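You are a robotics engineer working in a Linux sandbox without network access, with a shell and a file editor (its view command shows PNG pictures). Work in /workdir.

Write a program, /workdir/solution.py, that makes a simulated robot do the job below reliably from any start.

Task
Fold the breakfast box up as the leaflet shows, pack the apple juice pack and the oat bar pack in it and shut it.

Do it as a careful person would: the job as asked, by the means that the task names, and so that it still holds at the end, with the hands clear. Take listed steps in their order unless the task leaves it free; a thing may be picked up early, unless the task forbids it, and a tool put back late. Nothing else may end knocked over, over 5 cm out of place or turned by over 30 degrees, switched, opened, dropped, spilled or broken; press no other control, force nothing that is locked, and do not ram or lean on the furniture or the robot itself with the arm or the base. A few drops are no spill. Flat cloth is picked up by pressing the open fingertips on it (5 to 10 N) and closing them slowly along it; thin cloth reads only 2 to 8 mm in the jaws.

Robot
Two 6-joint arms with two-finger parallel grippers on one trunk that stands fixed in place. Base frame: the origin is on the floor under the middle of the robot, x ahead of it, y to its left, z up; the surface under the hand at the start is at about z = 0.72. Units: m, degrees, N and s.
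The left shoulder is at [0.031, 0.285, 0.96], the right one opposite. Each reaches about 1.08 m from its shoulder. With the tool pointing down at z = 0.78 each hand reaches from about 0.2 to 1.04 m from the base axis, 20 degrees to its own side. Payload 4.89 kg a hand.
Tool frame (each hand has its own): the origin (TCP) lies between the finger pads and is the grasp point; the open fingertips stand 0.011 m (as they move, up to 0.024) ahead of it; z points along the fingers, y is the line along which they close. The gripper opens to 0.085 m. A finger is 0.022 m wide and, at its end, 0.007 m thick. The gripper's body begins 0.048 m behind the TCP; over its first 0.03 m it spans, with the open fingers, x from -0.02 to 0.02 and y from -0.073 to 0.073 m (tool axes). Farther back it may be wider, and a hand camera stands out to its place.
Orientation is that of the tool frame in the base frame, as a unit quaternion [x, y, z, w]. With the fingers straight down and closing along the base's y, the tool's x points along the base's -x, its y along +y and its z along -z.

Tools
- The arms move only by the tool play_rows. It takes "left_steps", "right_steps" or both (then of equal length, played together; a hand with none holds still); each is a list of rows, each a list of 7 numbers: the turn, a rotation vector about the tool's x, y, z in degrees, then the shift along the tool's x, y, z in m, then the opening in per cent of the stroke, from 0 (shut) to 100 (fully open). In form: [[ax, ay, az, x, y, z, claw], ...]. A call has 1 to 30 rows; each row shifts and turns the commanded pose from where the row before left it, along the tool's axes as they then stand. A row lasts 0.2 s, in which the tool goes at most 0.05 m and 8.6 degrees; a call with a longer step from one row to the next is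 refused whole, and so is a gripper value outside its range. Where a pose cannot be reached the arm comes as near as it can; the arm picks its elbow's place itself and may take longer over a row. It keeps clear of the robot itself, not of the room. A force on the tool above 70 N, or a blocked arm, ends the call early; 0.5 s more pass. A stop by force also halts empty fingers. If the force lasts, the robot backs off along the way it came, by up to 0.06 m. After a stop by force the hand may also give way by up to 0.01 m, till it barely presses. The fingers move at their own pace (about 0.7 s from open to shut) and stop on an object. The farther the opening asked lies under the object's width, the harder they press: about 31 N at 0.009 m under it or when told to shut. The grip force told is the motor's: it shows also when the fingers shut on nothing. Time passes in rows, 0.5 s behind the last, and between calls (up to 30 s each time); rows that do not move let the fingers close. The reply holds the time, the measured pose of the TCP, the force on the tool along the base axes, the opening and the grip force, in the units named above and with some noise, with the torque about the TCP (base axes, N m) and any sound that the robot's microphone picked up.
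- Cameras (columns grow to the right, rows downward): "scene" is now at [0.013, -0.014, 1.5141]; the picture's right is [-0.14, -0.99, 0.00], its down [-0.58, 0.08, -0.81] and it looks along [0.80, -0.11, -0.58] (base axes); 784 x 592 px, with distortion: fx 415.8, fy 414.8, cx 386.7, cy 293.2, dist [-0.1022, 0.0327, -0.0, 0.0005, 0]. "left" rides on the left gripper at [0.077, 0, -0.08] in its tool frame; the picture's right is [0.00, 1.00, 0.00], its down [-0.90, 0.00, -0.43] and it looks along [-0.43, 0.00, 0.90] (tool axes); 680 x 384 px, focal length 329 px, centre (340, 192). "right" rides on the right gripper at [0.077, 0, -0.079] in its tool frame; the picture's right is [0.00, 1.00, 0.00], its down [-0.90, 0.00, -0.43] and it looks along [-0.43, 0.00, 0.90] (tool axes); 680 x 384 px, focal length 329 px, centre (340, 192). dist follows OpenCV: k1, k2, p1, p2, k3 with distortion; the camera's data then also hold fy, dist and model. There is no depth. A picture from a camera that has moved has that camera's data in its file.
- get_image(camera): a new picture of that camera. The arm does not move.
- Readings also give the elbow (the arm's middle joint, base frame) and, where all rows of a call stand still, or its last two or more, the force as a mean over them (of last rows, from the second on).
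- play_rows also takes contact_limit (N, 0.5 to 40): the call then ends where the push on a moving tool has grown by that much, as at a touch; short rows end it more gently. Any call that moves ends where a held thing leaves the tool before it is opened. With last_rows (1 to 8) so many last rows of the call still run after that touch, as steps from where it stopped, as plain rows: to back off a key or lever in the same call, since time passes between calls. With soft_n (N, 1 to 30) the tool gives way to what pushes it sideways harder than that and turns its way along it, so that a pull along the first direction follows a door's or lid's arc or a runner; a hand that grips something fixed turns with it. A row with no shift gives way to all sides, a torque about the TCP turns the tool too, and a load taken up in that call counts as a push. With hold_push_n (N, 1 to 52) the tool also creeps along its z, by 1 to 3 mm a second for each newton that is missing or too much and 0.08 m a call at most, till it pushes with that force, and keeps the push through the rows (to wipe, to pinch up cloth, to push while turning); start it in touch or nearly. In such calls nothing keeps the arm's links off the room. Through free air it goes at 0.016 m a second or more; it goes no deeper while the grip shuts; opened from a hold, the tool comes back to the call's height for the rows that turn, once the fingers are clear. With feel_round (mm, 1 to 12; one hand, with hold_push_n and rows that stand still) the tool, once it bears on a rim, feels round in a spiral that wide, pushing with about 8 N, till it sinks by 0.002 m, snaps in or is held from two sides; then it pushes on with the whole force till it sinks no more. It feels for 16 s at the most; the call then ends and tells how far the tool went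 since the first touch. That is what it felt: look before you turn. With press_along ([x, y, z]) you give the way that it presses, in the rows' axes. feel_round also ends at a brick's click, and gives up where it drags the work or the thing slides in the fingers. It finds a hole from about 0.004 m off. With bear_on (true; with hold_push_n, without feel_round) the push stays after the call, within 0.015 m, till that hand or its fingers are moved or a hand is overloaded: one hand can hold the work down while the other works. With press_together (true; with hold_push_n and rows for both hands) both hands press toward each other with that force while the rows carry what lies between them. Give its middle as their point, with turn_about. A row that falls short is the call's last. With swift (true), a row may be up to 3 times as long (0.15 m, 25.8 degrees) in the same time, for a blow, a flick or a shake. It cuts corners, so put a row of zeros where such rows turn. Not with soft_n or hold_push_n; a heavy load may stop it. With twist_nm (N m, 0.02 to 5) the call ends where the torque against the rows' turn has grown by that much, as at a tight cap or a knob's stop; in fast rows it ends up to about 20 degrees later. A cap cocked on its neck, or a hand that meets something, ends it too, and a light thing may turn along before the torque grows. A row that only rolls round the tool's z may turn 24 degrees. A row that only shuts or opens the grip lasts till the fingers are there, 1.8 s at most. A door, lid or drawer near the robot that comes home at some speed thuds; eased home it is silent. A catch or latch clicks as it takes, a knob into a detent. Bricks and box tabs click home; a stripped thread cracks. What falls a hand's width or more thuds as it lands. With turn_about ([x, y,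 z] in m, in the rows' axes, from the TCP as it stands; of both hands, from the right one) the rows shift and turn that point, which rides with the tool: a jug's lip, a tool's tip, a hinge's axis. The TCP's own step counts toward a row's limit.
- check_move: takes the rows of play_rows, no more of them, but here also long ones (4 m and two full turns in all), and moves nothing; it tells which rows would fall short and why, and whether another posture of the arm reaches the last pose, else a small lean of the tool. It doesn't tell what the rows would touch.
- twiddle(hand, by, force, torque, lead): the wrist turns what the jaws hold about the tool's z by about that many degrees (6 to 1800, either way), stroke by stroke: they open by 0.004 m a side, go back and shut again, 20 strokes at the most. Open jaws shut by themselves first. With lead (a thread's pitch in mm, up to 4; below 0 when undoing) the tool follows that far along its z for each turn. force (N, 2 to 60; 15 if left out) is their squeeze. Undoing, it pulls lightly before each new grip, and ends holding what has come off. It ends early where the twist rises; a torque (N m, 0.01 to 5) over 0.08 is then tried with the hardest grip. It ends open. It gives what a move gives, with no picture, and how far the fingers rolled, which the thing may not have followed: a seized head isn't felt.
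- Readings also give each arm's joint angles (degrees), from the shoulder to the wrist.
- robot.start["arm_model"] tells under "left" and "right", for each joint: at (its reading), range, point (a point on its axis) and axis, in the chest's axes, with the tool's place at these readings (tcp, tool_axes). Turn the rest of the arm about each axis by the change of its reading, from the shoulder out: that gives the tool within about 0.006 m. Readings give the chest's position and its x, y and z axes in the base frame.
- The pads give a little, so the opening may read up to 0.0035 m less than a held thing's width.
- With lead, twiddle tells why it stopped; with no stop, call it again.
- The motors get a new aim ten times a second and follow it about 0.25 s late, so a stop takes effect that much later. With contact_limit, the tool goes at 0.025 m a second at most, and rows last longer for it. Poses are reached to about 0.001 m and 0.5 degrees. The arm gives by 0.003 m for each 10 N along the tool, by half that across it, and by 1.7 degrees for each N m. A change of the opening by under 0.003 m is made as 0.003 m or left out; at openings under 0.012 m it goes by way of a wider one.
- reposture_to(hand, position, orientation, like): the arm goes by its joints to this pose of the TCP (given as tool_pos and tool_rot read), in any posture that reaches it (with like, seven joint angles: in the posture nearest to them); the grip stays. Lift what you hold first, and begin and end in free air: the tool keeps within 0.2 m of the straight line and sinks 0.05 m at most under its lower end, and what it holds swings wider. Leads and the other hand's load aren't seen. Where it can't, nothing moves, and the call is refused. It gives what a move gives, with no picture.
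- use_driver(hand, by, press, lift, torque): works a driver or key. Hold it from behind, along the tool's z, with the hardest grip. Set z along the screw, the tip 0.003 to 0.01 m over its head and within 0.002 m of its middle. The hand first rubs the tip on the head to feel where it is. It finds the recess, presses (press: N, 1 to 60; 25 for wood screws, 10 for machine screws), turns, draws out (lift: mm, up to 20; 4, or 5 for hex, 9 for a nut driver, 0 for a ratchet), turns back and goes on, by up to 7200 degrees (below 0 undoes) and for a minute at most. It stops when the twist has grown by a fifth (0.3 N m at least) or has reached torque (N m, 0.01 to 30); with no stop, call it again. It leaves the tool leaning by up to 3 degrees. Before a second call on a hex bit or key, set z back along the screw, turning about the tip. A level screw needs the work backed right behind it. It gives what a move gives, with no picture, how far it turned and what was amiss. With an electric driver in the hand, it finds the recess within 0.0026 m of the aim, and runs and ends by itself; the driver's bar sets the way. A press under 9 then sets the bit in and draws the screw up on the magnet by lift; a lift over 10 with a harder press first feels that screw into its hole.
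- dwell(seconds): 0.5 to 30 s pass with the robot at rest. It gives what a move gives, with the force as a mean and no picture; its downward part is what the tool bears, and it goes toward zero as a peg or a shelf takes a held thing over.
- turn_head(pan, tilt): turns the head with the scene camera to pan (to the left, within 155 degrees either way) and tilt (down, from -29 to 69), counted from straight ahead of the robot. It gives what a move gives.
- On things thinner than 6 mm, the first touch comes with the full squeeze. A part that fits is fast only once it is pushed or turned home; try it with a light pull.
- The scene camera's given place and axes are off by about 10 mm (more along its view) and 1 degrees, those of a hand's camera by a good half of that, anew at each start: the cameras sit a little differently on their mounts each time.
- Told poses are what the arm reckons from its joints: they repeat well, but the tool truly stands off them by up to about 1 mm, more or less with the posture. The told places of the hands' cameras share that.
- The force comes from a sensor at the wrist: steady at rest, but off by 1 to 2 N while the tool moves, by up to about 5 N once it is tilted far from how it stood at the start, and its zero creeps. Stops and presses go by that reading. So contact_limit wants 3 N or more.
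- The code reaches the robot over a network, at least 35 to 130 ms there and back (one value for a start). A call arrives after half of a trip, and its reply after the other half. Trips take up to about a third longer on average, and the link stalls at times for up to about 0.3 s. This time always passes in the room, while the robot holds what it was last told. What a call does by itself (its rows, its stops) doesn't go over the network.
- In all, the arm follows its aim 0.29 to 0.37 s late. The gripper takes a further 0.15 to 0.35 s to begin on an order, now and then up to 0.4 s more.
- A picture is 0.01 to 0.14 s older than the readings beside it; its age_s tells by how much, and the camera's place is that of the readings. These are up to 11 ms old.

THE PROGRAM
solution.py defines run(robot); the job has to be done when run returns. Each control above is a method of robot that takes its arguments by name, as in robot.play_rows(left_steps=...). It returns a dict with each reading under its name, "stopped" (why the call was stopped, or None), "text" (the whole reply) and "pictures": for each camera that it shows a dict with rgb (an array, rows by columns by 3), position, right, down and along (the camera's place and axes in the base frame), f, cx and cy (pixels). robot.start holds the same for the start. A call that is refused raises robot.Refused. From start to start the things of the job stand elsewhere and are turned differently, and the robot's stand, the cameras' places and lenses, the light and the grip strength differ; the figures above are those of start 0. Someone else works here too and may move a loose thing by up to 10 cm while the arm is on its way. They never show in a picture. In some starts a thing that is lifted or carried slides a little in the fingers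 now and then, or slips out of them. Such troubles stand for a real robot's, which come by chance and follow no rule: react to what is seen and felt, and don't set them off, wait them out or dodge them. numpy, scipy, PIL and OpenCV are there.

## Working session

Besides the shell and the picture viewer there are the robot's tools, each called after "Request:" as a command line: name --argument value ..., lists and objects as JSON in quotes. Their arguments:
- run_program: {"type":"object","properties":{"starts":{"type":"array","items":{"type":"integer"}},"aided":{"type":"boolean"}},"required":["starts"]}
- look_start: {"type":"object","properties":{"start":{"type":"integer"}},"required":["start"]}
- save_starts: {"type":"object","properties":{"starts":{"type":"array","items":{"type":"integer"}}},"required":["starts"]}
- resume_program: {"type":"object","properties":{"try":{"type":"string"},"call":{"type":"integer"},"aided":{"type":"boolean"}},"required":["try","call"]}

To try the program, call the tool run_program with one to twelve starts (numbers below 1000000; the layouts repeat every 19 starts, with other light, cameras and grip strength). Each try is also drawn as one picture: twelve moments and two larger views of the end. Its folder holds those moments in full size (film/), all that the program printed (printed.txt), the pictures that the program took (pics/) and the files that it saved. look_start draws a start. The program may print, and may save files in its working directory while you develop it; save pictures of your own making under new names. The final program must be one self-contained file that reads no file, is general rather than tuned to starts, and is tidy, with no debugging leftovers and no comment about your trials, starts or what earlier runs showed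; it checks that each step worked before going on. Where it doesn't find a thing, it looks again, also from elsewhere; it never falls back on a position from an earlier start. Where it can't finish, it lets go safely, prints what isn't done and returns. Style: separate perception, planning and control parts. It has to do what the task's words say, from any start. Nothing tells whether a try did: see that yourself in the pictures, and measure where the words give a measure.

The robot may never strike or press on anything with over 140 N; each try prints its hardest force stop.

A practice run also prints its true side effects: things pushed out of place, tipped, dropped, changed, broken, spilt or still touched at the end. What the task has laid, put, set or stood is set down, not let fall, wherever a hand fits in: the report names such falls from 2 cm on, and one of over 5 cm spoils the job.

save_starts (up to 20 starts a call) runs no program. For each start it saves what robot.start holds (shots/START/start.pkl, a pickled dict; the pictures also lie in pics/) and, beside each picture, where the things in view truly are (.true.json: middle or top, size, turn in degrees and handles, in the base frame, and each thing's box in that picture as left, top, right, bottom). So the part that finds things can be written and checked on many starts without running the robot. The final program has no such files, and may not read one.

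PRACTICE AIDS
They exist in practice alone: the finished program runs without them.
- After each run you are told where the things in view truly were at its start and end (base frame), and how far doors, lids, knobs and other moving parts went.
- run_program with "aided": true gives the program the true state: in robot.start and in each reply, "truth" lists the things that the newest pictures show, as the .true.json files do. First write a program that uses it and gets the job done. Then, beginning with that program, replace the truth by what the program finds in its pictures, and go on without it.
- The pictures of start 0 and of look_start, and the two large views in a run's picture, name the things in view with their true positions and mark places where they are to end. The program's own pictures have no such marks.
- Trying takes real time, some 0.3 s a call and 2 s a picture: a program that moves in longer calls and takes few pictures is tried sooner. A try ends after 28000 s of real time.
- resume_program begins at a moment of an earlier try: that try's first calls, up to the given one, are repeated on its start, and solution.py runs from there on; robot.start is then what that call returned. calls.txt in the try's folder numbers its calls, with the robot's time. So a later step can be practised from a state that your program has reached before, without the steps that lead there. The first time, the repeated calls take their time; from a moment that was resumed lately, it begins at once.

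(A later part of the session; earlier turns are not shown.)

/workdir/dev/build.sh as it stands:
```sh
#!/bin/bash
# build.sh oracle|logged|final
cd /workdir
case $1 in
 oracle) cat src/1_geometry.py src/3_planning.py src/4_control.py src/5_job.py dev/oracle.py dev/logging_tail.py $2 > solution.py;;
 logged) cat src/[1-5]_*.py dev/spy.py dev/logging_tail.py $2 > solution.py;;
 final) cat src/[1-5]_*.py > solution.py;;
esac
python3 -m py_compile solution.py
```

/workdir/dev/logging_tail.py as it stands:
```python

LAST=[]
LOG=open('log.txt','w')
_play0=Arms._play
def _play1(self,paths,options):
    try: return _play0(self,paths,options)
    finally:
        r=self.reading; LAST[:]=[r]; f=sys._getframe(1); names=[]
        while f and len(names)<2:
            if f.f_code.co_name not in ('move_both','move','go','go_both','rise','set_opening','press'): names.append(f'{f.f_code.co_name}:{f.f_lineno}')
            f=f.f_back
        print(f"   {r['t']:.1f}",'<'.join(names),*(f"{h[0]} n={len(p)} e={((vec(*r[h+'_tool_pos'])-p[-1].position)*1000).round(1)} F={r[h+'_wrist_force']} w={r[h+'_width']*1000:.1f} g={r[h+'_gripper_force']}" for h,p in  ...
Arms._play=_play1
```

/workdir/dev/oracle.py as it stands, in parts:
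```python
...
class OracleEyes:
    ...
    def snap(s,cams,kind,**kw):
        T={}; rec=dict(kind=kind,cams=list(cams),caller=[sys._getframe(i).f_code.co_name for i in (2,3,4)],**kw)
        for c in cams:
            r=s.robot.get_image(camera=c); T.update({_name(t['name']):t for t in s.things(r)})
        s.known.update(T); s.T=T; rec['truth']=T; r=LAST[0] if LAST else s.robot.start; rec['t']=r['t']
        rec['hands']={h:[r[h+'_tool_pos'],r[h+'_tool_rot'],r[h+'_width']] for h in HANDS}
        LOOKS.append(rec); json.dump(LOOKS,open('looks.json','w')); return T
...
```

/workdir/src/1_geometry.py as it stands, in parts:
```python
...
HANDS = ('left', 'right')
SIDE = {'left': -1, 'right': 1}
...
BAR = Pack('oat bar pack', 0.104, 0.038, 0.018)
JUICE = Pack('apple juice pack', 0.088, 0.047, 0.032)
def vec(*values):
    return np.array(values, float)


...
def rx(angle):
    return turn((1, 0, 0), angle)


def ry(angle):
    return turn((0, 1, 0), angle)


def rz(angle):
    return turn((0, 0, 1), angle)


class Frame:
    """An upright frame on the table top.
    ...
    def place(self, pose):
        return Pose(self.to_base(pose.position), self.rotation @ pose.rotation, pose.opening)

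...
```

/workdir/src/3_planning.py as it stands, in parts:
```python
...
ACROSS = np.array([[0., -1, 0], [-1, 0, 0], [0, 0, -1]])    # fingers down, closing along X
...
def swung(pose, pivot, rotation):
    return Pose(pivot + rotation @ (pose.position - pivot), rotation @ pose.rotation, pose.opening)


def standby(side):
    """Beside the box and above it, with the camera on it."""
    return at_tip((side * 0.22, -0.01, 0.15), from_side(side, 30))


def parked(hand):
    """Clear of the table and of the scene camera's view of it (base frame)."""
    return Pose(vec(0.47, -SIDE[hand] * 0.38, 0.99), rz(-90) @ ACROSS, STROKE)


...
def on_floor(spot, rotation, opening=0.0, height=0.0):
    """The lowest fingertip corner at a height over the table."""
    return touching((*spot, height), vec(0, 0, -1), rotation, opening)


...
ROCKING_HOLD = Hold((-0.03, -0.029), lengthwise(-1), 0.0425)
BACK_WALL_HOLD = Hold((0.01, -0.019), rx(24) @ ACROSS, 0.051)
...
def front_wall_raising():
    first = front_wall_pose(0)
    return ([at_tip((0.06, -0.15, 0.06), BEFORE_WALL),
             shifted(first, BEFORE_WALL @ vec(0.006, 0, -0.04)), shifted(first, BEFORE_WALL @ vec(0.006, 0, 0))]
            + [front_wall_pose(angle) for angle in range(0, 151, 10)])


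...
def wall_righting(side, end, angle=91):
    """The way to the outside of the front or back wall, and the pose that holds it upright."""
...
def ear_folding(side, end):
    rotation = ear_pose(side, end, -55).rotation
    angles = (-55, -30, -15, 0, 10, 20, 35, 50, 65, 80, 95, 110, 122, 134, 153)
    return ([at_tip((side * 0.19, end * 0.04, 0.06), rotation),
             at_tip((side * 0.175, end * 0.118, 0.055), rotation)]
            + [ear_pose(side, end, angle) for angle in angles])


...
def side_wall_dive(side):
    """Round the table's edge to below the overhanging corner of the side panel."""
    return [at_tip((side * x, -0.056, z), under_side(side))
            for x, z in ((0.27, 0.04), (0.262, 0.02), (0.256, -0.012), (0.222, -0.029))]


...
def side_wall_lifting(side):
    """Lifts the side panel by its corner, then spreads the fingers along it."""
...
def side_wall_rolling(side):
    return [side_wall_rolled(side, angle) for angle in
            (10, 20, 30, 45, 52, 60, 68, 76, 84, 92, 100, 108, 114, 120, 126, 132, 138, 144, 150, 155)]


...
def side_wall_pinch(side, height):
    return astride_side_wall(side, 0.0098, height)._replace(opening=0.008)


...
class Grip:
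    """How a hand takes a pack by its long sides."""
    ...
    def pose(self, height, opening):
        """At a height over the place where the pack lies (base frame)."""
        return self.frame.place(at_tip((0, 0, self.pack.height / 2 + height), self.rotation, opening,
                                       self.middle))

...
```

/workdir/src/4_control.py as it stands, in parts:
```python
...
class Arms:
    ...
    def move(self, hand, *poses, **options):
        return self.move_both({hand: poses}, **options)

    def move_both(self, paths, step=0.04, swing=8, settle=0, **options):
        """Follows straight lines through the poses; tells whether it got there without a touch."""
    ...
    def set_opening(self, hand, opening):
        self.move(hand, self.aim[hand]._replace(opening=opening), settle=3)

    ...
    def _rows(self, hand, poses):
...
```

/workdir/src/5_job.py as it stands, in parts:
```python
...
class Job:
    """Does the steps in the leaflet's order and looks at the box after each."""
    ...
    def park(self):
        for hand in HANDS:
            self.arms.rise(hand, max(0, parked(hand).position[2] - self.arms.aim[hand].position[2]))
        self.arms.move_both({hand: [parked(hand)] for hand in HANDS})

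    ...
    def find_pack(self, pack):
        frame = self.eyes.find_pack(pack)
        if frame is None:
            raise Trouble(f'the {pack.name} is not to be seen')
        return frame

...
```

```bash
cd /workdir; grep "pick_up\|set_down\|put_aside" runs/052_start16/log.txt runs/051_start16/log.txt | cut -d: -f2- | cut -c1-170 | grep -v put_in_box; python3 - <<'E'
import json
L=json.load(open('/workdir/runs/052_start16/looks.json'))
for l in L:
    if l['kind']=='pack':
        t=l['truth'].get(l['pack']); print(round(l['t']),l['cams'],t and {k:t[k] for k in t if k not in('box','name')})
E
ls runs/052_start16/pics | tail -12; grep -h "^[0-9]" runs/04[3-6]*/printed.txt; grep -h "w=0.0[34]" runs/04[3-5]*/printed.txt | cut -c1-130
```

```text
   25.2 pick_up:1087<put_aside:1117 l n=19 e=[-0.3 -0.5 -1.7] F=[0.4, -0.4, 0.8] w=73.3 g=0.0  
   26.2 pick_up:1093<put_aside:1117 l n=1 e=[0.  0.2 0.2] F=[-0.2, -0.2, 0.3] w=73.3 g=0.0  
   27.8 pick_up:1094<put_aside:1117 l n=4 e=[-0.3  0.3 -0.1] F=[-0.1, 0.0, 0.9] w=73.3 g=0.1  
   30.0 pick_up:1095<put_aside:1117 l n=4 e=[-0.1  0.   0.2] F=[-0.1, 0.1, 1.1] w=46.1 g=10.6  
   31.4 pick_up:1096<put_aside:1117 l n=3 e=[ 0.2  0.2 -0.5] F=[-0.1, 0.0, -1.6] w=46.1 g=10.2  
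   32.6 put_aside:1119<make_room:932 l n=2 e=[-0.2 -0.6  0. ] F=[-0.6, -0.3, -0.8] w=46.1 g=10.7  
   33.8 set_down:1106<put_aside:1120 l n=2 e=[0.2 0.1 0.5] F=[0.0, 0.1, -0.6] w=46.1 g=10.5  
   35.5 set_down:1107<put_aside:1120 l n=5 e=[ 0.3  0.  -0.1] F=[-0.1, -0.3, -0.5] w=46.1 g=9.8  
   37.5 set_down:1108<put_aside:1120 l n=4 e=[0. 0. 0.] F=[-0.2, 0.1, 0.8] w=52.4 g=0.1  
   38.9 set_down:1109<put_aside:1120 l n=3 e=[-0.1  0.   0.2] F=[-0.2, -0.1, 0.0] w=52.4 g=0.1  
   40.9 park:845<put_aside:1121 l n=6 e=[ 0.7 -0.1  0.4] F=[0.0, -0.1, -0.2] w=52.4 g=0.0  
   41.9 park:845<put_aside:1121 r n=1 e=[0. 0. 0.] F=[0.4, 0.9, 0.7] w=85.2 g=0.0  
   45.9 park:846<put_aside:1121 l n=16 e=[-0.4 -0.1  0.5] F=[0.0, 0.1, 0.7] w=85.2 g=0.0 r n=16 e=[-0.3 -0.4  0.1] F=[0.0, 0.7, 0.6] w=85.2 g=0.2  
   25.1 pick_up:1085<put_aside:1115 l n=19 e=[-1.9 -0.3 -2.6] F=[0.3, -0.4, 0.5] w=73.3 g=0.0  
   26.2 pick_up:1091<put_aside:1115 l n=1 e=[ 0.2 -0.5  0. ] F=[-0.1, -0.1, 0.2] w=73.3 g=0.1  
   27.8 pick_up:1092<put_aside:1115 l n=4 e=[0.  0.3 0.1] F=[-0.2, -0.2, 1.0] w=73.3 g=0.0  
   30.0 pick_up:1093<put_aside:1115 l n=4 e=[ 0.   0.  -0.1] F=[-0.3, 0.0, 0.9] w=44.4 g=0.2  
   31.4 pick_up:1094<put_aside:1115 l n=3 e=[ 0.9  0.1 -0.1] F=[0.1, 0.1, -0.5] w=44.4 g=0.1  
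   33.4 pick_up:1085<put_aside:1115 l n=6 e=[-0.2 -0.4  0. ] F=[0.5, -0.2, 0.5] w=73.3 g=0.0  
   35.5 pick_up:1085<put_aside:1115 l n=6 e=[-0.4 -0.4  0.1] F=[0.1, -0.3, 0.6] w=73.3 g=0.1  
   36.7 pick_up:1091<put_aside:1115 l n=2 e=[0.2 0.3 0. ] F=[-0.1, 0.1, 0.5] w=73.3 g=0.1  
   38.3 pick_up:1092<put_aside:1115 l n=4 e=[ 0.4  0.  -0.3] F=[0.4, 0.1, 0.3] w=73.3 g=0.0  
   40.3 pick_up:1093<put_aside:1115 l n=4 e=[-0.2  0.1  0.2] F=[0.1, 0.0, 0.8] w=46.1 g=9.8  
   41.7 pick_up:1094<put_aside:1115 l n=3 e=[-0.5  0.  -0.1] F=[-0.1, -0.3, -1.8] w=46.1 g=10.7  
   43.4 put_aside:1117<make_room:932 l n=4 e=[-0.4 -0.4  0.5] F=[-0.9, -0.2, -1.3] w=46.1 g=9.8  
   44.6 set_down:1104<put_aside:1118 l n=2 e=[1.  0.6 0.1] F=[0.1, -0.1, -1.1] w=46.1 g=10.5  
   46.4 set_down:1105<put_aside:1118 l n=5 e=[-0.1 -0.5 -0.1] F=[-0.4, 0.1, -0.5] w=46.1 g=10.4  
   48.4 set_down:1106<put_aside:1118 l n=4 e=[0.1 0.  0. ] F=[-0.1, 0.1, 0.3] w=52.4 g=0.0  
   49.8 set_down:1107<put_aside:1118 l n=3 e=[-0.2  0.  -0.6] F=[0.1, -0.5, -0.3] w=52.4 g=0.0  
   51.8 park:845<put_aside:1119 l n=6 e=[-1.3 -0.3  0.2] F=[-0.3, -0.2, -0.3] w=52.4 g=0.1  
   52.7 park:845<put_aside:1119 r n=1 e=[ 0.  -0.1  0. ] F=[0.3, 0.5, 0.9] w=85.2 g=0.0  
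   56.7 park:846<put_aside:1119 l n=16 e=[ 0.6  0.9 -1. ] F=[0.7, 0.2, 0.2] w=85.2 g=0.0 r n=16 e=[-0.2 -0.4 -0.2] F=[0.5, 1.0, 0.2] w=85.2 g=0.0  
20 ['scene'] {'centre': [0.963, -0.402, 0.729], 'size': [0.104, 0.038, 0.018], 'yaw': -71.0, 'tilt': 0, 'foot_top_z': [0.72, 0.738]}
20 ['scene'] {'centre': [0.812, 0.211, 0.736], 'size': [0.088, 0.047, 0.032], 'yaw': -124.0, 'tilt': 0, 'foot_top_z': [0.72, 0.752]}
20 ['scene'] {'centre': [0.812, 0.211, 0.736], 'size': [0.088, 0.047, 0.032], 'yaw': -124.0, 'tilt': 0, 'foot_top_z': [0.72, 0.752]}
25 ['left'] {'centre': [0.812, 0.211, 0.736], 'size': [0.088, 0.047, 0.032], 'yaw': -124.0, 'tilt': 0, 'foot_top_z': [0.72, 0.752]}
391 ['scene'] {'centre': [0.963, -0.402, 0.729], 'size': [0.104, 0.038, 0.018], 'yaw': -71.0, 'tilt': 0, 'foot_top_z': [0.72, 0.738]}
395 ['right'] {'centre': [0.963, -0.402, 0.729], 'size': [0.104, 0.038, 0.018], 'yaw': -71.0, 'tilt': 0, 'foot_top_z': [0.72, 0.738]}
405 ['right'] {'centre': [0.964, -0.399, 0.729], 'size': [0.104, 0.038, 0.018], 'yaw': -69.0, 'tilt': 0, 'foot_top_z': [0.72, 0.738]}
413 ['right'] {'centre': [0.964, -0.399, 0.729], 'size': [0.104, 0.038, 0.018], 'yaw': -69.0, 'tilt': 0, 'foot_top_z': [0.72, 0.738]}
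421 ['right'] {'centre': [0.965, -0.398, 0.729], 'size': [0.104, 0.038, 0.018], 'yaw': -69.0, 'tilt': 0, 'foot_top_z': [0.72, 0.738]}
430 ['right'] {'centre': [0.965, -0.398, 0.729], 'size': [0.104, 0.038, 0.018], 'yaw': -69.0, 'tilt': 0, 'foot_top_z': [0.72, 0.738]}
282_scene.json
282_scene.png
284_right.json
284_right.png
291_right.json
291_right.png
298_right.json
298_right.png
304_right.json
304_right.png
310_right.json
310_right.png
3.6
5.7
3.2
5.5
3.3
5.7
 t=322.7 r p=[ 0.8373 -0.1561  0.7461] e=[ 0.3 -0.1 -0.2] r=0.4 F=[0.3, 0.1, 0.8] w=0.0367
 t=327.3 r p=[0.5756 0.0013 0.7583] e=[-0.4 -0.8 -1. ] r=0.3 F=[0.6, 0.0, 0.7] w=0.0367
 t=329.0 r p=[0.576  0.0011 0.7483] e=[ 0. -1. -1.] r=0.3 F=[0.2, -0.3, -0.6] w=0.0367
 t=331.0 r p=[0.576  0.0011 0.7483] e=[ 0. -1. -1.] r=0.3 F=[0.1, -0.3, 0.4] w=0.0435
 t=351.0 l p=[0.6864 0.3363 0.7645] e=[-1.6  2.3  2.3] r=0.5 F=[-0.1, 0.4, 0.9] w=0.0465
 t=355.5 l p=[0.3626 0.1448 0.7775] e=[-0.9  0.1  0.7] r=0.4 F=[-0.1, 0.4, -0.2] w=0.0465
 t=357.2 l p=[0.3623 0.145  0.768 ] e=[-1.2  0.3  1.2] r=0.4 F=[-0.2, 0.7, -0.5] w=0.0465
 t=323.7 r p=[ 0.8372 -0.1563  0.7479] e=[ 0.2 -0.3  1.6] r=0.3 F=[0.4, 0.1, 1.3] w=0.0367
 t=330.4 r p=[0.5774 0.0024 0.7599] e=[1.4 0.3 0.6] r=0.3 F=[-0.1, 0.2, -0.4] w=0.0367
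 t=332.1 r p=[0.5775 0.0022 0.7516] e=[1.5 0.1 2.3] r=0.6 F=[-0.8, -0.3, 3.7] w=0.0367
 t=334.0 r p=[0.5774 0.0022 0.7503] e=[1.4 0.1 1. ] r=0.3 F=[-0.3, 0.0, 1.5] w=0.0435
 t=354.6 l p=[0.6878 0.3344 0.7623] e=[-0.2  0.4  0.1] r=0.4 F=[0.2, 0.6, 0.6] w=0.0465
 t=360.3 l p=[0.5734 0.002  0.777 ] e=[0.9 0.2 0.2] r=0.2 F=[-2.5, 1.1, 5.5] w=0.0473
 t=362.6 l p=[0.5735 0.0021 0.7686] e=[1.  0.3 1.8] r=0.3 F=[-0.8, -0.6, 6.5] w=0.048
```

```bash
cd /workdir; python3 - <<'E'
from PIL import Image
fs=['runs/052_start16/pics/284_right.png','runs/052_start16/pics/310_right.png']
import glob
fs+=sorted(glob.glob('runs/052_start16/pics/0[23]*_left.png'))[:1]+sorted(glob.glob('runs/046_start17/pics/*_right.png'))[1:2]
print(fs)
W=Image.new('RGB',(1360,768))
for i,f in enumerate(fs): W.paste(Image.open(f),((i%2)*680,(i//2)*384))
W.save('tmp/a.png')
E
grep -n "reach\|body" runs/052_start18/log.txt | head -3 | cut -c1-100; python3 - <<'E'
import pickle
s=pickle.load(open('/workdir/shots/17/start.pkl','rb')); print([k for k in s]); print(s['text'][:200] if 'text' in s else '')
E
```

```text
['runs/052_start16/pics/284_right.png', 'runs/052_start16/pics/310_right.png', 'runs/052_start16/pics/028_left.png', 'runs/046_start17/pics/228_right.png']
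52:   90.7 fold_front_wall:993<run:1218 r n=29 e=[-135.8  -21.    15.8] F=[-1.7, 1.7, 1.6] w=0.0 g=2
['stopped', 'text', 't', 'left_tool_pos', 'left_tool_rot', 'left_wrist_force', 'left_moment', 'left_width', 'left_gripper_force', 'left_joint angles', 'left_elbow', 'right_tool_pos', 'right_tool_rot', 'right_wrist_force', 'right_moment', 'right_width', 'right_gripper_force', 'right_joint angles', 'right_elbow', 'chest position', 'chest axes', 'head pan, tilt', 'pictures', 'arm_model']
t: 0.0
left_tool_pos: [0.6441, 0.4038, 0.9674]
left_tool_rot: [0.001, 1.0, 0.0, 0.0]
left_wrist_force: [0.0, 0.0, 0.0]
left_moment: [0.0, 0.0, 0.0]
left_width: 0.0853
left_gripper_force: 0.0
left_join
```

View /workdir/tmp/a.png

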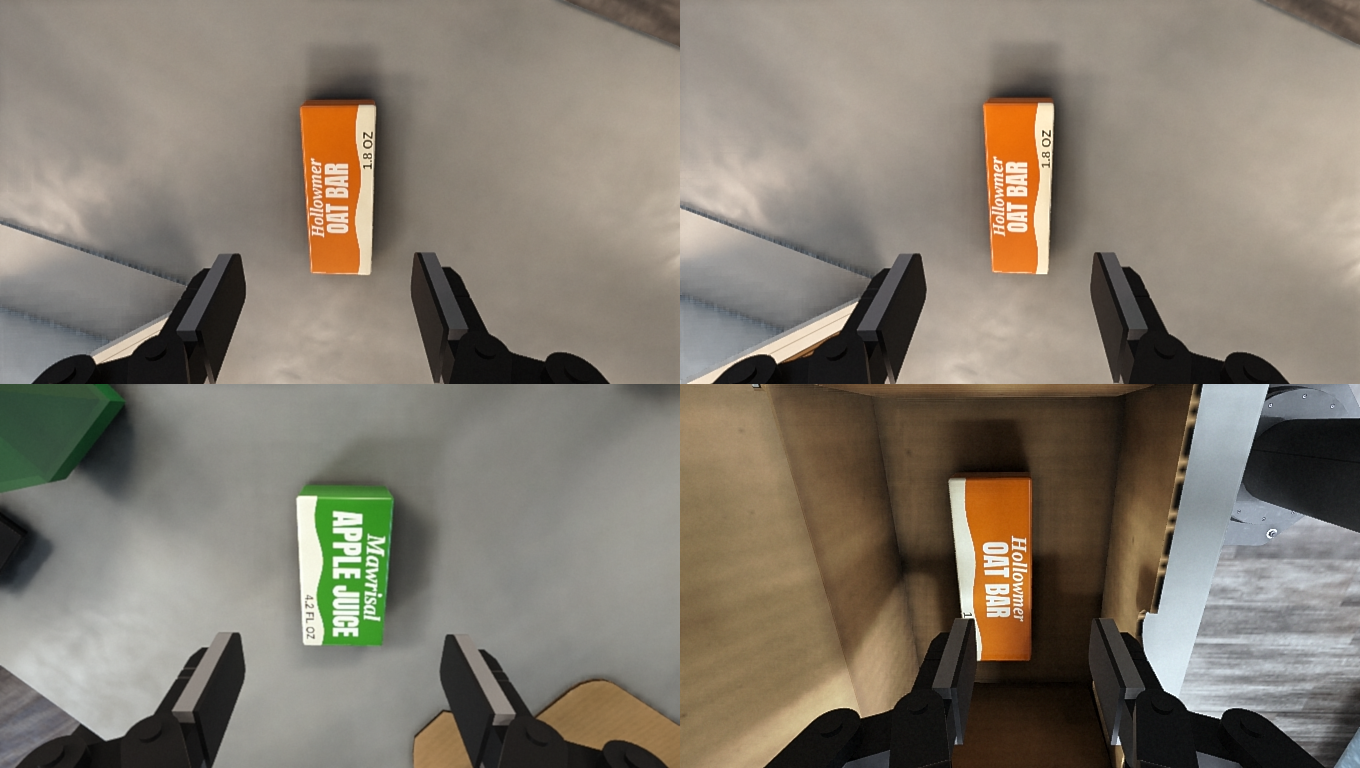

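```bash
cd /workdir; cat > dev/x1.py <<'E'

def run(robot):
    job=Job(robot); a=job.arms; job.park()
    if job.eyes.known['breakfast box']['centre'][0]<0.55:
        for x in (0.437,0.41):
            F=Frame(x,0,-90)
            a.move_both({h:[F.place(standby(SIDE[h]))] for h in HANDS})
            def chk(name,h,poses):
                r=robot.check_move(**{h+'_steps':a._rows(h,[F.place(p) for p in poses])}); t=r['text']
                print(x,name,h,t[:230].replace('\n',' ') if 'short' in t else 'ok')
            global BEFORE_WALL
            for yaw,tilt in ((0,10),(0,25),(20,10),(35,10)):
                BEFORE_WALL=rz(yaw)@ry(tilt)@rx(35)@ACROSS
                chk(f'front{yaw},{tilt}','right',front_wall_raising())
            a.move('right',parked('right'))
            chk('hold','left',[on_floor(*BACK_WALL_HOLD,0.05),on_floor(*BACK_WALL_HOLD)])
            chk('rock','left',[on_floor(*ROCKING_HOLD),swung(on_floor(*ROCKING_HOLD),vec(0,-.037,0),rx(22))])
            F=Frame(x-0.008,0,-90)
            chk('ear','left',ear_folding(-1,-1)); chk('right','left',wall_righting(-1,-1)[0])
            chk('dive','left',side_wall_dive(-1)+side_wall_lifting(-1)); chk('roll','left',side_wall_rolling(-1)+[side_wall_pinch(-1,0)])
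        return
    for pack in (BAR,JUICE):
        fr=job.find_pack(pack); h='right' if pack is BAR else 'left'; g=Grip(h,pack,fr); W=pack.width
        a.move(h,g.pose(0.16,W+.026),g.pose(0.03,W+.026)); a.move(h,g.pose(0,W+.026),step=0.01)
        for sq in ((0.0,0.5,1,1.5,2,2.5) if pack is BAR else (0.5,1,2)):
            a.set_opening(h,W+0.008); a.set_opening(h,W-sq/1000+0.0035); w0=a.reading[h+'_width']; a.set_opening(h,W-sq/1000)
            r=a.reading; s=f"{pack.name[:5]} sq={sq} w0={w0} w={r[h+'_width']} g={r[h+'_gripper_force']}"
            a.move(h,g.pose(0.015,W-sq/1000),settle=2); r=a.reading
            T=job.eyes.snap([h],'pack'); print(s,f"lifted w={r[h+'_width']} g={r[h+'_gripper_force']} z={T[pack.name]['centre'][2]}",T[pack.name]['size'])
            a.move(h,g.pose(0,W-sq/1000),step=0.004)
        a.set_opening(h,W+.026); a.move(h,g.pose(0.07,W+.026)); job.eyes.snap([h],'pack'); job.park()
E
dev/build.sh oracle dev/x1.py
```

```text
(no output)
```

Request:
run_program --starts '[18,16,17]' --aided true

```text
start 18: the program ran to its end; ended at 13 s after 28 calls; force stops 0; side effects: none; picture: runs/053_start18/film.png
truly, at the start (base frame, m): breakfast box middle [0.541, 0.041, 0.721], turned -93.0 degrees; apple juice pack middle [0.752, 0.25, 0.736], turned -72.0 degrees; breakfast box inside top [0.545, 0.041, 0.723], turned -93.0 degrees; oat bar pack middle [0.789, -0.306, 0.729], turned 107.0 degrees; breakfast box right inner wall middle [0.528, -0.162, 0.721], turned to 0.0 degrees (shut 90.0, open 0.0); breakfast box right wall top middle [0.531, -0.125, 0.721], turned to 0.0 degrees (shut 90.0, open 0.0); breakfast box right outer wall middle [0.533, -0.087, 0.721], turned to -0.0 degrees (shut 90.0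, open 0.0); breakfast box right back ear middle [0.626, -0.081, 0.721], turned to 0.0 degrees (shut 90.0, open 0.0); breakfast box right lid wing middle [0.719, -0.078, 0.721], turned to 0.0 degrees (shut 90.0, open 0.0); breakfast box left wall top middle [0.551, 0.207, 0.721], turned to 0.0 degrees (shut 90.0, open 0.0); breakfast box left outer wall middle [0.549, 0.169, 0.721], turned to -0.0 degrees (shut 90.0, open 0.0); breakfast box left inner wall middle [0.553, 0.244, 0.721], turned to 0.0 degrees (shut 90.0, open 0.0); breakfast box right front ear middle [0.442, -0.069, 0.721], turned to -0.0 degrees (shut 90.0, open 0.0); breakfast box left front ear middle [0.456, 0.163, 0.721], turned to -0.0 degrees (shut 90.0, open 0.0); breakfast box left back ear middle [0.64, 0.152, 0.721], turned to 0.0 degrees (shut 90.0, open 0.0); breakfast box front wall middle [0.448, 0.047, 0.721], turned to 0.0 degrees (shut 90.0, open 0.0)
truly, at the end (base frame, m): breakfast box middle [0.541, 0.041, 0.721], turned -93.0 degrees; apple juice pack middle [0.752, 0.25, 0.736], turned -72.0 degrees; breakfast box inside top [0.545, 0.041, 0.723], turned -93.0 degrees; oat bar pack middle [0.789, -0.306, 0.729], turned 107.0 degrees; breakfast box left front ear middle [0.456, 0.163, 0.721], turned to -0.0 degrees (shut 90.0, open 0.0); breakfast box left wall top middle [0.551, 0.207, 0.721], turned to 0.0 degrees (shut 90.0, open 0.0); breakfast box left inner wall middle [0.553, 0.244, 0.721], turned to 0.0 degrees (shut 90.0, open 0.0); breakfast box left outer wall middle [0.549, 0.169, 0.721], turned to -0.0 degrees (shut 90.0, open 0.0); breakfast box front wall middle [0.448, 0.047, 0.721], turned to 0.0 degrees (shut 90.0, open 0.0); breakfast box left back ear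 middle [0.64, 0.152, 0.721], turned to 0.0 degrees (shut 90.0, open 0.0); hopper lid middle [0.485, 0.5, 0.733], turned -80.0 degrees; breakfast box right front ear middle [0.442, -0.069, 0.721], turned to -0.0 degrees (shut 90.0, open 0.0); breakfast box back wall middle [0.634, 0.035, 0.721], turned to -0.0 degrees (shut 90.0, open 0.0); breakfast box right inner wall middle [0.528, -0.162, 0.721], turned to 0.0 degrees (shut 90.0, open 0.0); green hopper middle [0.59, 0.515, 0.767], turned -83.0 degrees; breakfast box right wall top middle [0.531, -0.125, 0.721], turned to 0.0 degrees (shut 90.0, open 0.0)
truly, parts that move: breakfast box right inner wall turns from 90 (shut) to 0 (open) degrees: 0 at the start, 0 to 0 on the way, 0 at the end; breakfast box right wall top turns from 90 (shut) to 0 (open) degrees: 0 at the start, 0 to 0 on the way, 0 at the end; breakfast box right outer wall turns from 90 (shut) to 0 (open) degrees: -0 at the start, -0 to -0 on the way, -0 at the end; breakfast box right back ear turns from 90 (shut) to 0 (open) degrees: 0 at the start, 0 to 0 on the way, 0 at the end; breakfast box right lid wing turns from 90 (shut) to 0 (open) degrees: 0 at the start, 0 to 0 on the way, 0 at the end; breakfast box left wall top turns from 90 (shut) to 0 (open) degrees: 0 at the start, 0 to 0 on the way, 0 at the end; breakfast box left outer wall turns from 90 (shut) to 0 (open) degrees: -0 at the start, -0 to -0 on the way, -0 at the end; breakfast box left inner wall turns from 90 (shut) to 0 (open) degrees: 0 at the start, 0 to 0 on the way, 0 at the end
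1: the arm would meet the robot's body; short by 0.118 m and 17.0 degrees; another posture of the arm reaches the last pose)
0.437 front20,10 right right hand would fall short: row 2, 3, 4, 5, 6, 7 (row 2: the arm would meet the robot's body; short by 0.036 m and 0.0 degrees; another posture of the arm reaches the last pose)
0.437 front35,10 right right hand would fall short: row 1, 2, 3, 4 (row 1: the arm would meet the robot's body; short by 0.067 m and 12.0 degrees; another posture of the arm reaches the last pose)
0.437 hold left ok
0.437 rock left ok
0.437 ear left left hand would fall short: row 2, 3 (row 2: the arm would meet the robot's body; short by 0.019 m and 0.0 degrees; another posture of the arm reaches the last pose)
0.437 right left ok
0.437 dive left left hand would fall short: row 4, 7, 8, 9, 10 (row 4: the arm would meet the robot's body; short by 0.009 m and 0.0 degrees; another posture of the arm reaches the last pose)
0.437 roll left ok
0.41 front0,10 right right hand would fall short: row 2, 3, 4, 5, 6, 7, 8, 9, 10 (row 2: the arm would meet the robot's body; short by 0.042 m and 0.0 degrees; another posture of the arm reaches the last pose)
0.41 front0,25 right right hand would fall short: row 1, 2, 3, 4, 5, 6, 7, 8, 9, 10, 11, 12, 13, 14, 15, 16, 17, 18, 19 (row 1: the arm would meet the robot's body; short by 0.144 m and 21.0 degrees; another posture of the arm reaches the last pose)
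0.41 front20,10 right right hand would fall short: row 1, 2, 3, 4, 5, 6, 7, 8, 9, 10, 11 (row 1: the arm would meet the robot's body; short by 0.116 m and 19.0 degrees; another posture of the arm reaches the last pose)
0.41 front35,10 right right hand would fall short: row 1, 2, 3, 4, 5, 6, 7, 8, 9, 10, 11, 12 (row 1: the arm would meet the robot's body; short by 0.11 m and 21.0 degrees; another posture of the arm reaches the last pose)
0.41 hold left ok
0.41 rock left ok
0.41 ear left left hand would fall short: row 2, 3, 4, 5 (row 2: the arm would meet the robot's body; short by 0.047 m and 0.0 degrees; another posture of the arm reaches the last pose)
0.41 right left left hand would fall short: row 2 (row 2: the arm would meet the robot's body; short by 0.004 m and 0.0 degrees; another posture of the arm reaches the last pose)
0.41 dive left left hand would fall short: row 1, 2, 3, 4, 5, 6, 7, 8, 9, 10 (row 1: the arm would meet the robot's body; short by 0.037 m and 7.0 degrees; another posture of the arm reaches the last pose)
0.41 roll left ok

start 16: the program ran to its end; ended at 122 s after 77 calls; force stops 0; side effects: none; picture: runs/053_start16/film.png
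truly, at the start (base frame, m): breakfast box middle [0.664, -0.155, 0.721], turned -67.0 degrees; apple juice pack middle [0.812, 0.211, 0.736], turned -124.0 degrees; breakfast box inside top [0.668, -0.153, 0.723], turned -67.0 degrees; oat bar pack middle [0.963, -0.402, 0.729], turned -71.0 degrees; green hopper middle [0.74, 0.365, 0.767], turned -83.0 degrees; hopper lid middle [0.635, 0.35, 0.733], turned -80.0 degrees; breakfast box right front ear middle [0.625, -0.298, 0.721], turned to -0.0 degrees (shut 90.0, open 0.0); breakfast box left inner wall middle [0.584, 0.032, 0.721], turned to 0.0 degrees (shut 90.0, open 0.0); breakfast box left wall top middle [0.599, -0.002, 0.721], turned to 0.0 degrees (shut 90.0, open 0.0); breakfast box front wall middle [0.579, -0.191, 0.721], turned to 0.0 degrees (shut 90.0, open 0.0); breakfast box left back ear middle [0.703, -0.011, 0.721], turned to 0.0 degrees (shut 90.0, open 0.0); breakfast box left outer wall middle [0.614, -0.037, 0.721], turned to -0.0 degrees (shut 90.0, open 0.0); breakfast box left lid wing middle [0.792, 0.018, 0.721], turned to 0.0 degrees (shut 90.0, open 0.0); breakfast box right outer wall middle [0.715, -0.272, 0.721], turned to -0.0 degrees (shut 90.0, open 0.0); breakfast box right wall top middle [0.73, -0.307, 0.721], turned to 0.0 degrees (shut 90.0, open 0.0); paddle wheel middle [0.631, 0.453, 0.738], turned 8.0 degrees
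truly, at the end (base frame, m): breakfast box middle [0.664, -0.155, 0.721], turned -67.0 degrees; apple juice pack middle [0.812, 0.211, 0.736], turned -124.0 degrees; breakfast box inside top [0.668, -0.153, 0.723], turned -67.0 degrees; oat bar pack middle [0.965, -0.403, 0.728], turned -71.0 degrees; paddle wheel middle [0.631, 0.453, 0.738], turned 8.0 degrees; hopper lid middle [0.635, 0.35, 0.733], turned -80.0 degrees; breakfast box right front ear middle [0.625, -0.298, 0.721], turned to -0.0 degrees (shut 90.0, open 0.0); breakfast box front wall middle [0.579, -0.191, 0.721], turned to 0.0 degrees (shut 90.0, open 0.0); green hopper middle [0.74, 0.365, 0.767], turned -83.0 degrees; chute middle [0.73, 0.47, 0.762], turned -85.0 degrees; breakfast box right outer wall middle [0.715, -0.272, 0.721], turned to -0.0 degrees (shut 90.0, open 0.0); breakfast box right wall top middle [0.73, -0.307, 0.721], turned to 0.0 degrees (shut 90.0, open 0.0); breakfast box right inner wall middle [0.744, -0.341, 0.721], turned to 0.0 degrees (shut 90.0, open 0.0); breakfast box left front ear middle [0.534, -0.084, 0.721], turned to -0.0 degrees (shut 90.0, open 0.0); breakfast box right back ear middle [0.795, -0.225, 0.721], turned to 0.0 degrees (shut 90.0, open 0.0)
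truly, parts that move: breakfast box right front ear turns from 90 (shut) to 0 (open) degrees: -0 at the start, -0 to -0 on the way, -0 at the end; breakfast box left inner wall turns from 90 (shut) to 0 (open) degrees: 0 at the start, 0 to 0 on the way, 0 at the end; breakfast box left wall top turns from 90 (shut) to 0 (open) degrees: 0 at the start, 0 to 0 on the way, 0 at the end; breakfast box front wall turns from 90 (shut) to 0 (open) degrees: 0 at the start, 0 to 0 on the way, 0 at the end; breakfast box left back ear turns from 90 (shut) to 0 (open) degrees: 0 at the start, 0 to 0 on the way, 0 at the end; breakfast box left outer wall turns from 90 (shut) to 0 (open) degrees: -0 at the start, -0 to -0 on the way, -0 at the end; breakfast box left lid wing turns from 90 (shut) to 0 (open) degrees: 0 at the start, 0 to 0 on the way, 0 at the end; breakfast box right outer wall turns from 90 (shut) to 0 (open) degrees: -0 at the start, -0 to -0 on the way, -0 at the end
oat b sq=0.0 w0=0.0411 w=0.0384 g=0.2 lifted w=0.0384 g=0.1 z=0.729 [0.104, 0.038, 0.018]
oat b sq=0.5 w0=0.0408 w=0.0381 g=0.0 lifted w=0.0384 g=1.8 z=0.728 [0.104, 0.038, 0.018]
oat b sq=1 w0=0.0405 w=0.0376 g=0.4 lifted w=0.0376 g=1.3 z=0.728 [0.104, 0.038, 0.018]
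oat b sq=1.5 w0=0.0396 w=0.036 g=0.1 lifted w=0.036 g=0.0 z=0.728 [0.104, 0.038, 0.018]
oat b sq=2 w0=0.0399 w=0.036 g=0.0 lifted w=0.036 g=0.1 z=0.728 [0.104, 0.038, 0.018]
oat b sq=2.5 w0=0.0393 w=0.0355 g=1.1 lifted w=0.0355 g=1.0 z=0.743 [0.104, 0.038, 0.018]
apple sq=0.5 w0=0.0503 w=0.0467 g=1.7 lifted w=0.0467 g=1.6 z=0.75 [0.088, 0.047, 0.032]
apple sq=1 w0=0.0496 w=0.0467 g=2.6 lifted w=0.0464 g=3.1 z=0.75 [0.088, 0.047, 0.032]
apple sq=2 w0=0.0485 w=0.0464 g=4.5 lifted w=0.0464 g=5.4 z=0.75 [0.088, 0.047, 0.032]

start 17: the program ran to its end; ended at 114 s after 78 calls; force stops 0; side effects: none; picture: runs/053_start17/film.png
truly, at the start (base frame, m): breakfast box middle [0.597, 0.054, 0.721], turned -90.0 degrees; apple juice pack middle [0.688, 0.334, 0.736], turned 81.0 degrees; breakfast box inside top [0.601, 0.054, 0.723], turned -90.0 degrees; oat bar pack middle [0.837, -0.156, 0.729], turned 22.0 degrees; green hopper middle [0.64, 0.515, 0.767], turned -83.0 degrees; breakfast box right inner wall middle [0.596, -0.149, 0.721], turned to 0.0 degrees (shut 90.0, open 0.0); breakfast box right wall top middle [0.596, -0.112, 0.721], turned to 0.0 degrees (shut 90.0, open 0.0); hopper lid middle [0.535, 0.5, 0.733], turned -80.0 degrees; breakfast box left inner wall middle [0.598, 0.257, 0.721], turned to 0.0 degrees (shut 90.0, open 0.0); breakfast box right outer wall middle [0.596, -0.074, 0.721], turned to -0.0 degrees (shut 90.0, open 0.0); chute middle [0.63, 0.62, 0.762], turned -85.0 degrees; breakfast box left wall top middle [0.598, 0.22, 0.721], turned to 0.0 degrees (shut 90.0, open 0.0); breakfast box right back ear middle [0.688, -0.063, 0.721], turned to 0.0 degrees (shut 90.0, open 0.0); breakfast box right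 front ear middle [0.504, -0.062, 0.721], turned to -0.0 degrees (shut 90.0, open 0.0); paddle wheel middle [0.531, 0.603, 0.738], turned 8.0 degrees; breakfast box left outer wall middle [0.598, 0.182, 0.721], turned to -0.0 degrees (shut 90.0, open 0.0)
truly, at the end (base frame, m): breakfast box middle [0.597, 0.054, 0.721], turned -90.0 degrees; apple juice pack middle [0.688, 0.334, 0.736], turned 81.0 degrees; breakfast box inside top [0.601, 0.054, 0.723], turned -90.0 degrees; oat bar pack middle [0.838, -0.156, 0.729], turned 22.0 degrees; hopper lid middle [0.535, 0.5, 0.733], turned -80.0 degrees; green hopper middle [0.64, 0.515, 0.767], turned -83.0 degrees; breakfast box left inner wall middle [0.598, 0.257, 0.721], turned to 0.0 degrees (shut 90.0, open 0.0); breakfast box left wall top middle [0.598, 0.22, 0.721], turned to 0.0 degrees (shut 90.0, open 0.0); breakfast box left front ear middle [0.505, 0.171, 0.721], turned to -0.0 degrees (shut 90.0, open 0.0); paddle wheel middle [0.531, 0.603, 0.738], turned 8.0 degrees; breakfast box left outer wall middle [0.598, 0.182, 0.721], turned to -0.0 degrees (shut 90.0, open 0.0); chute middle [0.63, 0.62, 0.762], turned -85.0 degrees; breakfast box right inner wall middle [0.596, -0.149, 0.721], turned to 0.0 degrees (shut 90.0, open 0.0); breakfast box right wall top middle [0.596, -0.112, 0.721], turned to 0.0 degrees (shut 90.0, open 0.0); breakfast box left back ear middle [0.69, 0.17, 0.721], turned to 0.0 degrees (shut 90.0, open 0.0); breakfast box right front ear middle [0.504, -0.062, 0.721], turned to -0.0 degrees (shut 90.0, open 0.0)
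truly, parts that move: breakfast box right inner wall turns from 90 (shut) to 0 (open) degrees: 0 at the start, 0 to 0 on the way, 0 at the end; breakfast box right wall top turns from 90 (shut) to 0 (open) degrees: 0 at the start, 0 to 0 on the way, 0 at the end; breakfast box left inner wall turns from 90 (shut) to 0 (open) degrees: 0 at the start, 0 to 0 on the way, 0 at the end; breakfast box right outer wall turns from 90 (shut) to 0 (open) degrees: -0 at the start, -0 to -0 on the way, -0 at the end; breakfast box left wall top turns from 90 (shut) to 0 (open) degrees: 0 at the start, 0 to 0 on the way, 0 at the end; breakfast box right back ear turns from 90 (shut) to 0 (open) degrees: 0 at the start, 0 to 0 on the way, 0 at the end; breakfast box right front ear turns from 90 (shut) to 0 (open) degrees: -0 at the start, -0 to -0 on the way, -0 at the end; breakfast box left outer wall turns from 90 (shut) to 0 (open) degrees: -0 at the start, -0 to -0 on the way, -0 at the end
oat b sq=0.0 w0=0.0413 w=0.0385 g=0.0 lifted w=0.0385 g=0.1 z=0.729 [0.104, 0.038, 0.018]
oat b sq=0.5 w0=0.0413 w=0.0375 g=1.4 lifted w=0.0375 g=1.0 z=0.744 [0.104, 0.038, 0.018]
oat b sq=1 w0=0.0405 w=0.038 g=1.2 lifted w=0.038 g=0.8 z=0.743 [0.104, 0.038, 0.018]
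oat b sq=1.5 w0=0.0395 w=0.0365 g=0.0 lifted w=0.0365 g=0.1 z=0.729 [0.104, 0.038, 0.018]
oat b sq=2 w0=0.0395 w=0.0365 g=0.1 lifted w=0.0365 g=0.0 z=0.729 [0.104, 0.038, 0.018]
oat b sq=2.5 w0=0.0395 w=0.0355 g=0.1 lifted w=0.0355 g=0.0 z=0.729 [0.104, 0.038, 0.018]
apple sq=0.5 w0=0.0505 w=0.0467 g=1.6 lifted w=0.0467 g=1.4 z=0.749 [0.088, 0.047, 0.032]
apple sq=1 w0=0.0495 w=0.0467 g=2.1 lifted w=0.0465 g=1.9 z=0.75 [0.088, 0.047, 0.032]
apple sq=2 w0=0.0485 w=0.0455 g=2.9 lifted w=0.0455 g=2.5 z=0.75 [0.088, 0.047, 0.032]
```

```bash
cd /workdir; ls; ls src dev; wc -l src/* dev/*.py; cat dev/build.sh
```

```text
__pycache__
build
dev
pics
runs
shots
solution.py
src
start0
tmp
dev:
__pycache__
build.sh
cmp.py
dry.py
env.py
lib.py
logging_tail.py
model.py
mont.py
oracle.py
ph.py
t1.py
t2.py
t3.py
t4.py
t5.py
t6.py
x1.py

src:
1_geometry.py
3_planning.py
4_control.py
5_job.py
   170 src/1_geometry.py
   513 src/3_planning.py
   103 src/4_control.py
   439 src/5_job.py
    33 dev/cmp.py
    58 dev/dry.py
    22 dev/env.py
   143 dev/lib.py
    13 dev/logging_tail.py
   133 dev/model.py
    20 dev/mont.py
    52 dev/oracle.py
   427 dev/ph.py
    13 dev/t1.py
     8 dev/t2.py
    17 dev/t3.py
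     8 dev/t4.py
    12 dev/t5.py
    16 dev/t6.py
    31 dev/x1.py
  2231 total
#!/bin/bash
# build.sh oracle|logged|final
cd /workdir
case $1 in
 oracle) cat src/1_geometry.py src/3_planning.py src/4_control.py src/5_job.py dev/oracle.py dev/logging_tail.py $2 > solution.py;;
 logged) cat src/[1-5]_*.py dev/spy.py dev/logging_tail.py $2 > solution.py;;
 final) cat src/[1-5]_*.py > solution.py;;
esac
python3 -m py_compile solution.py
```

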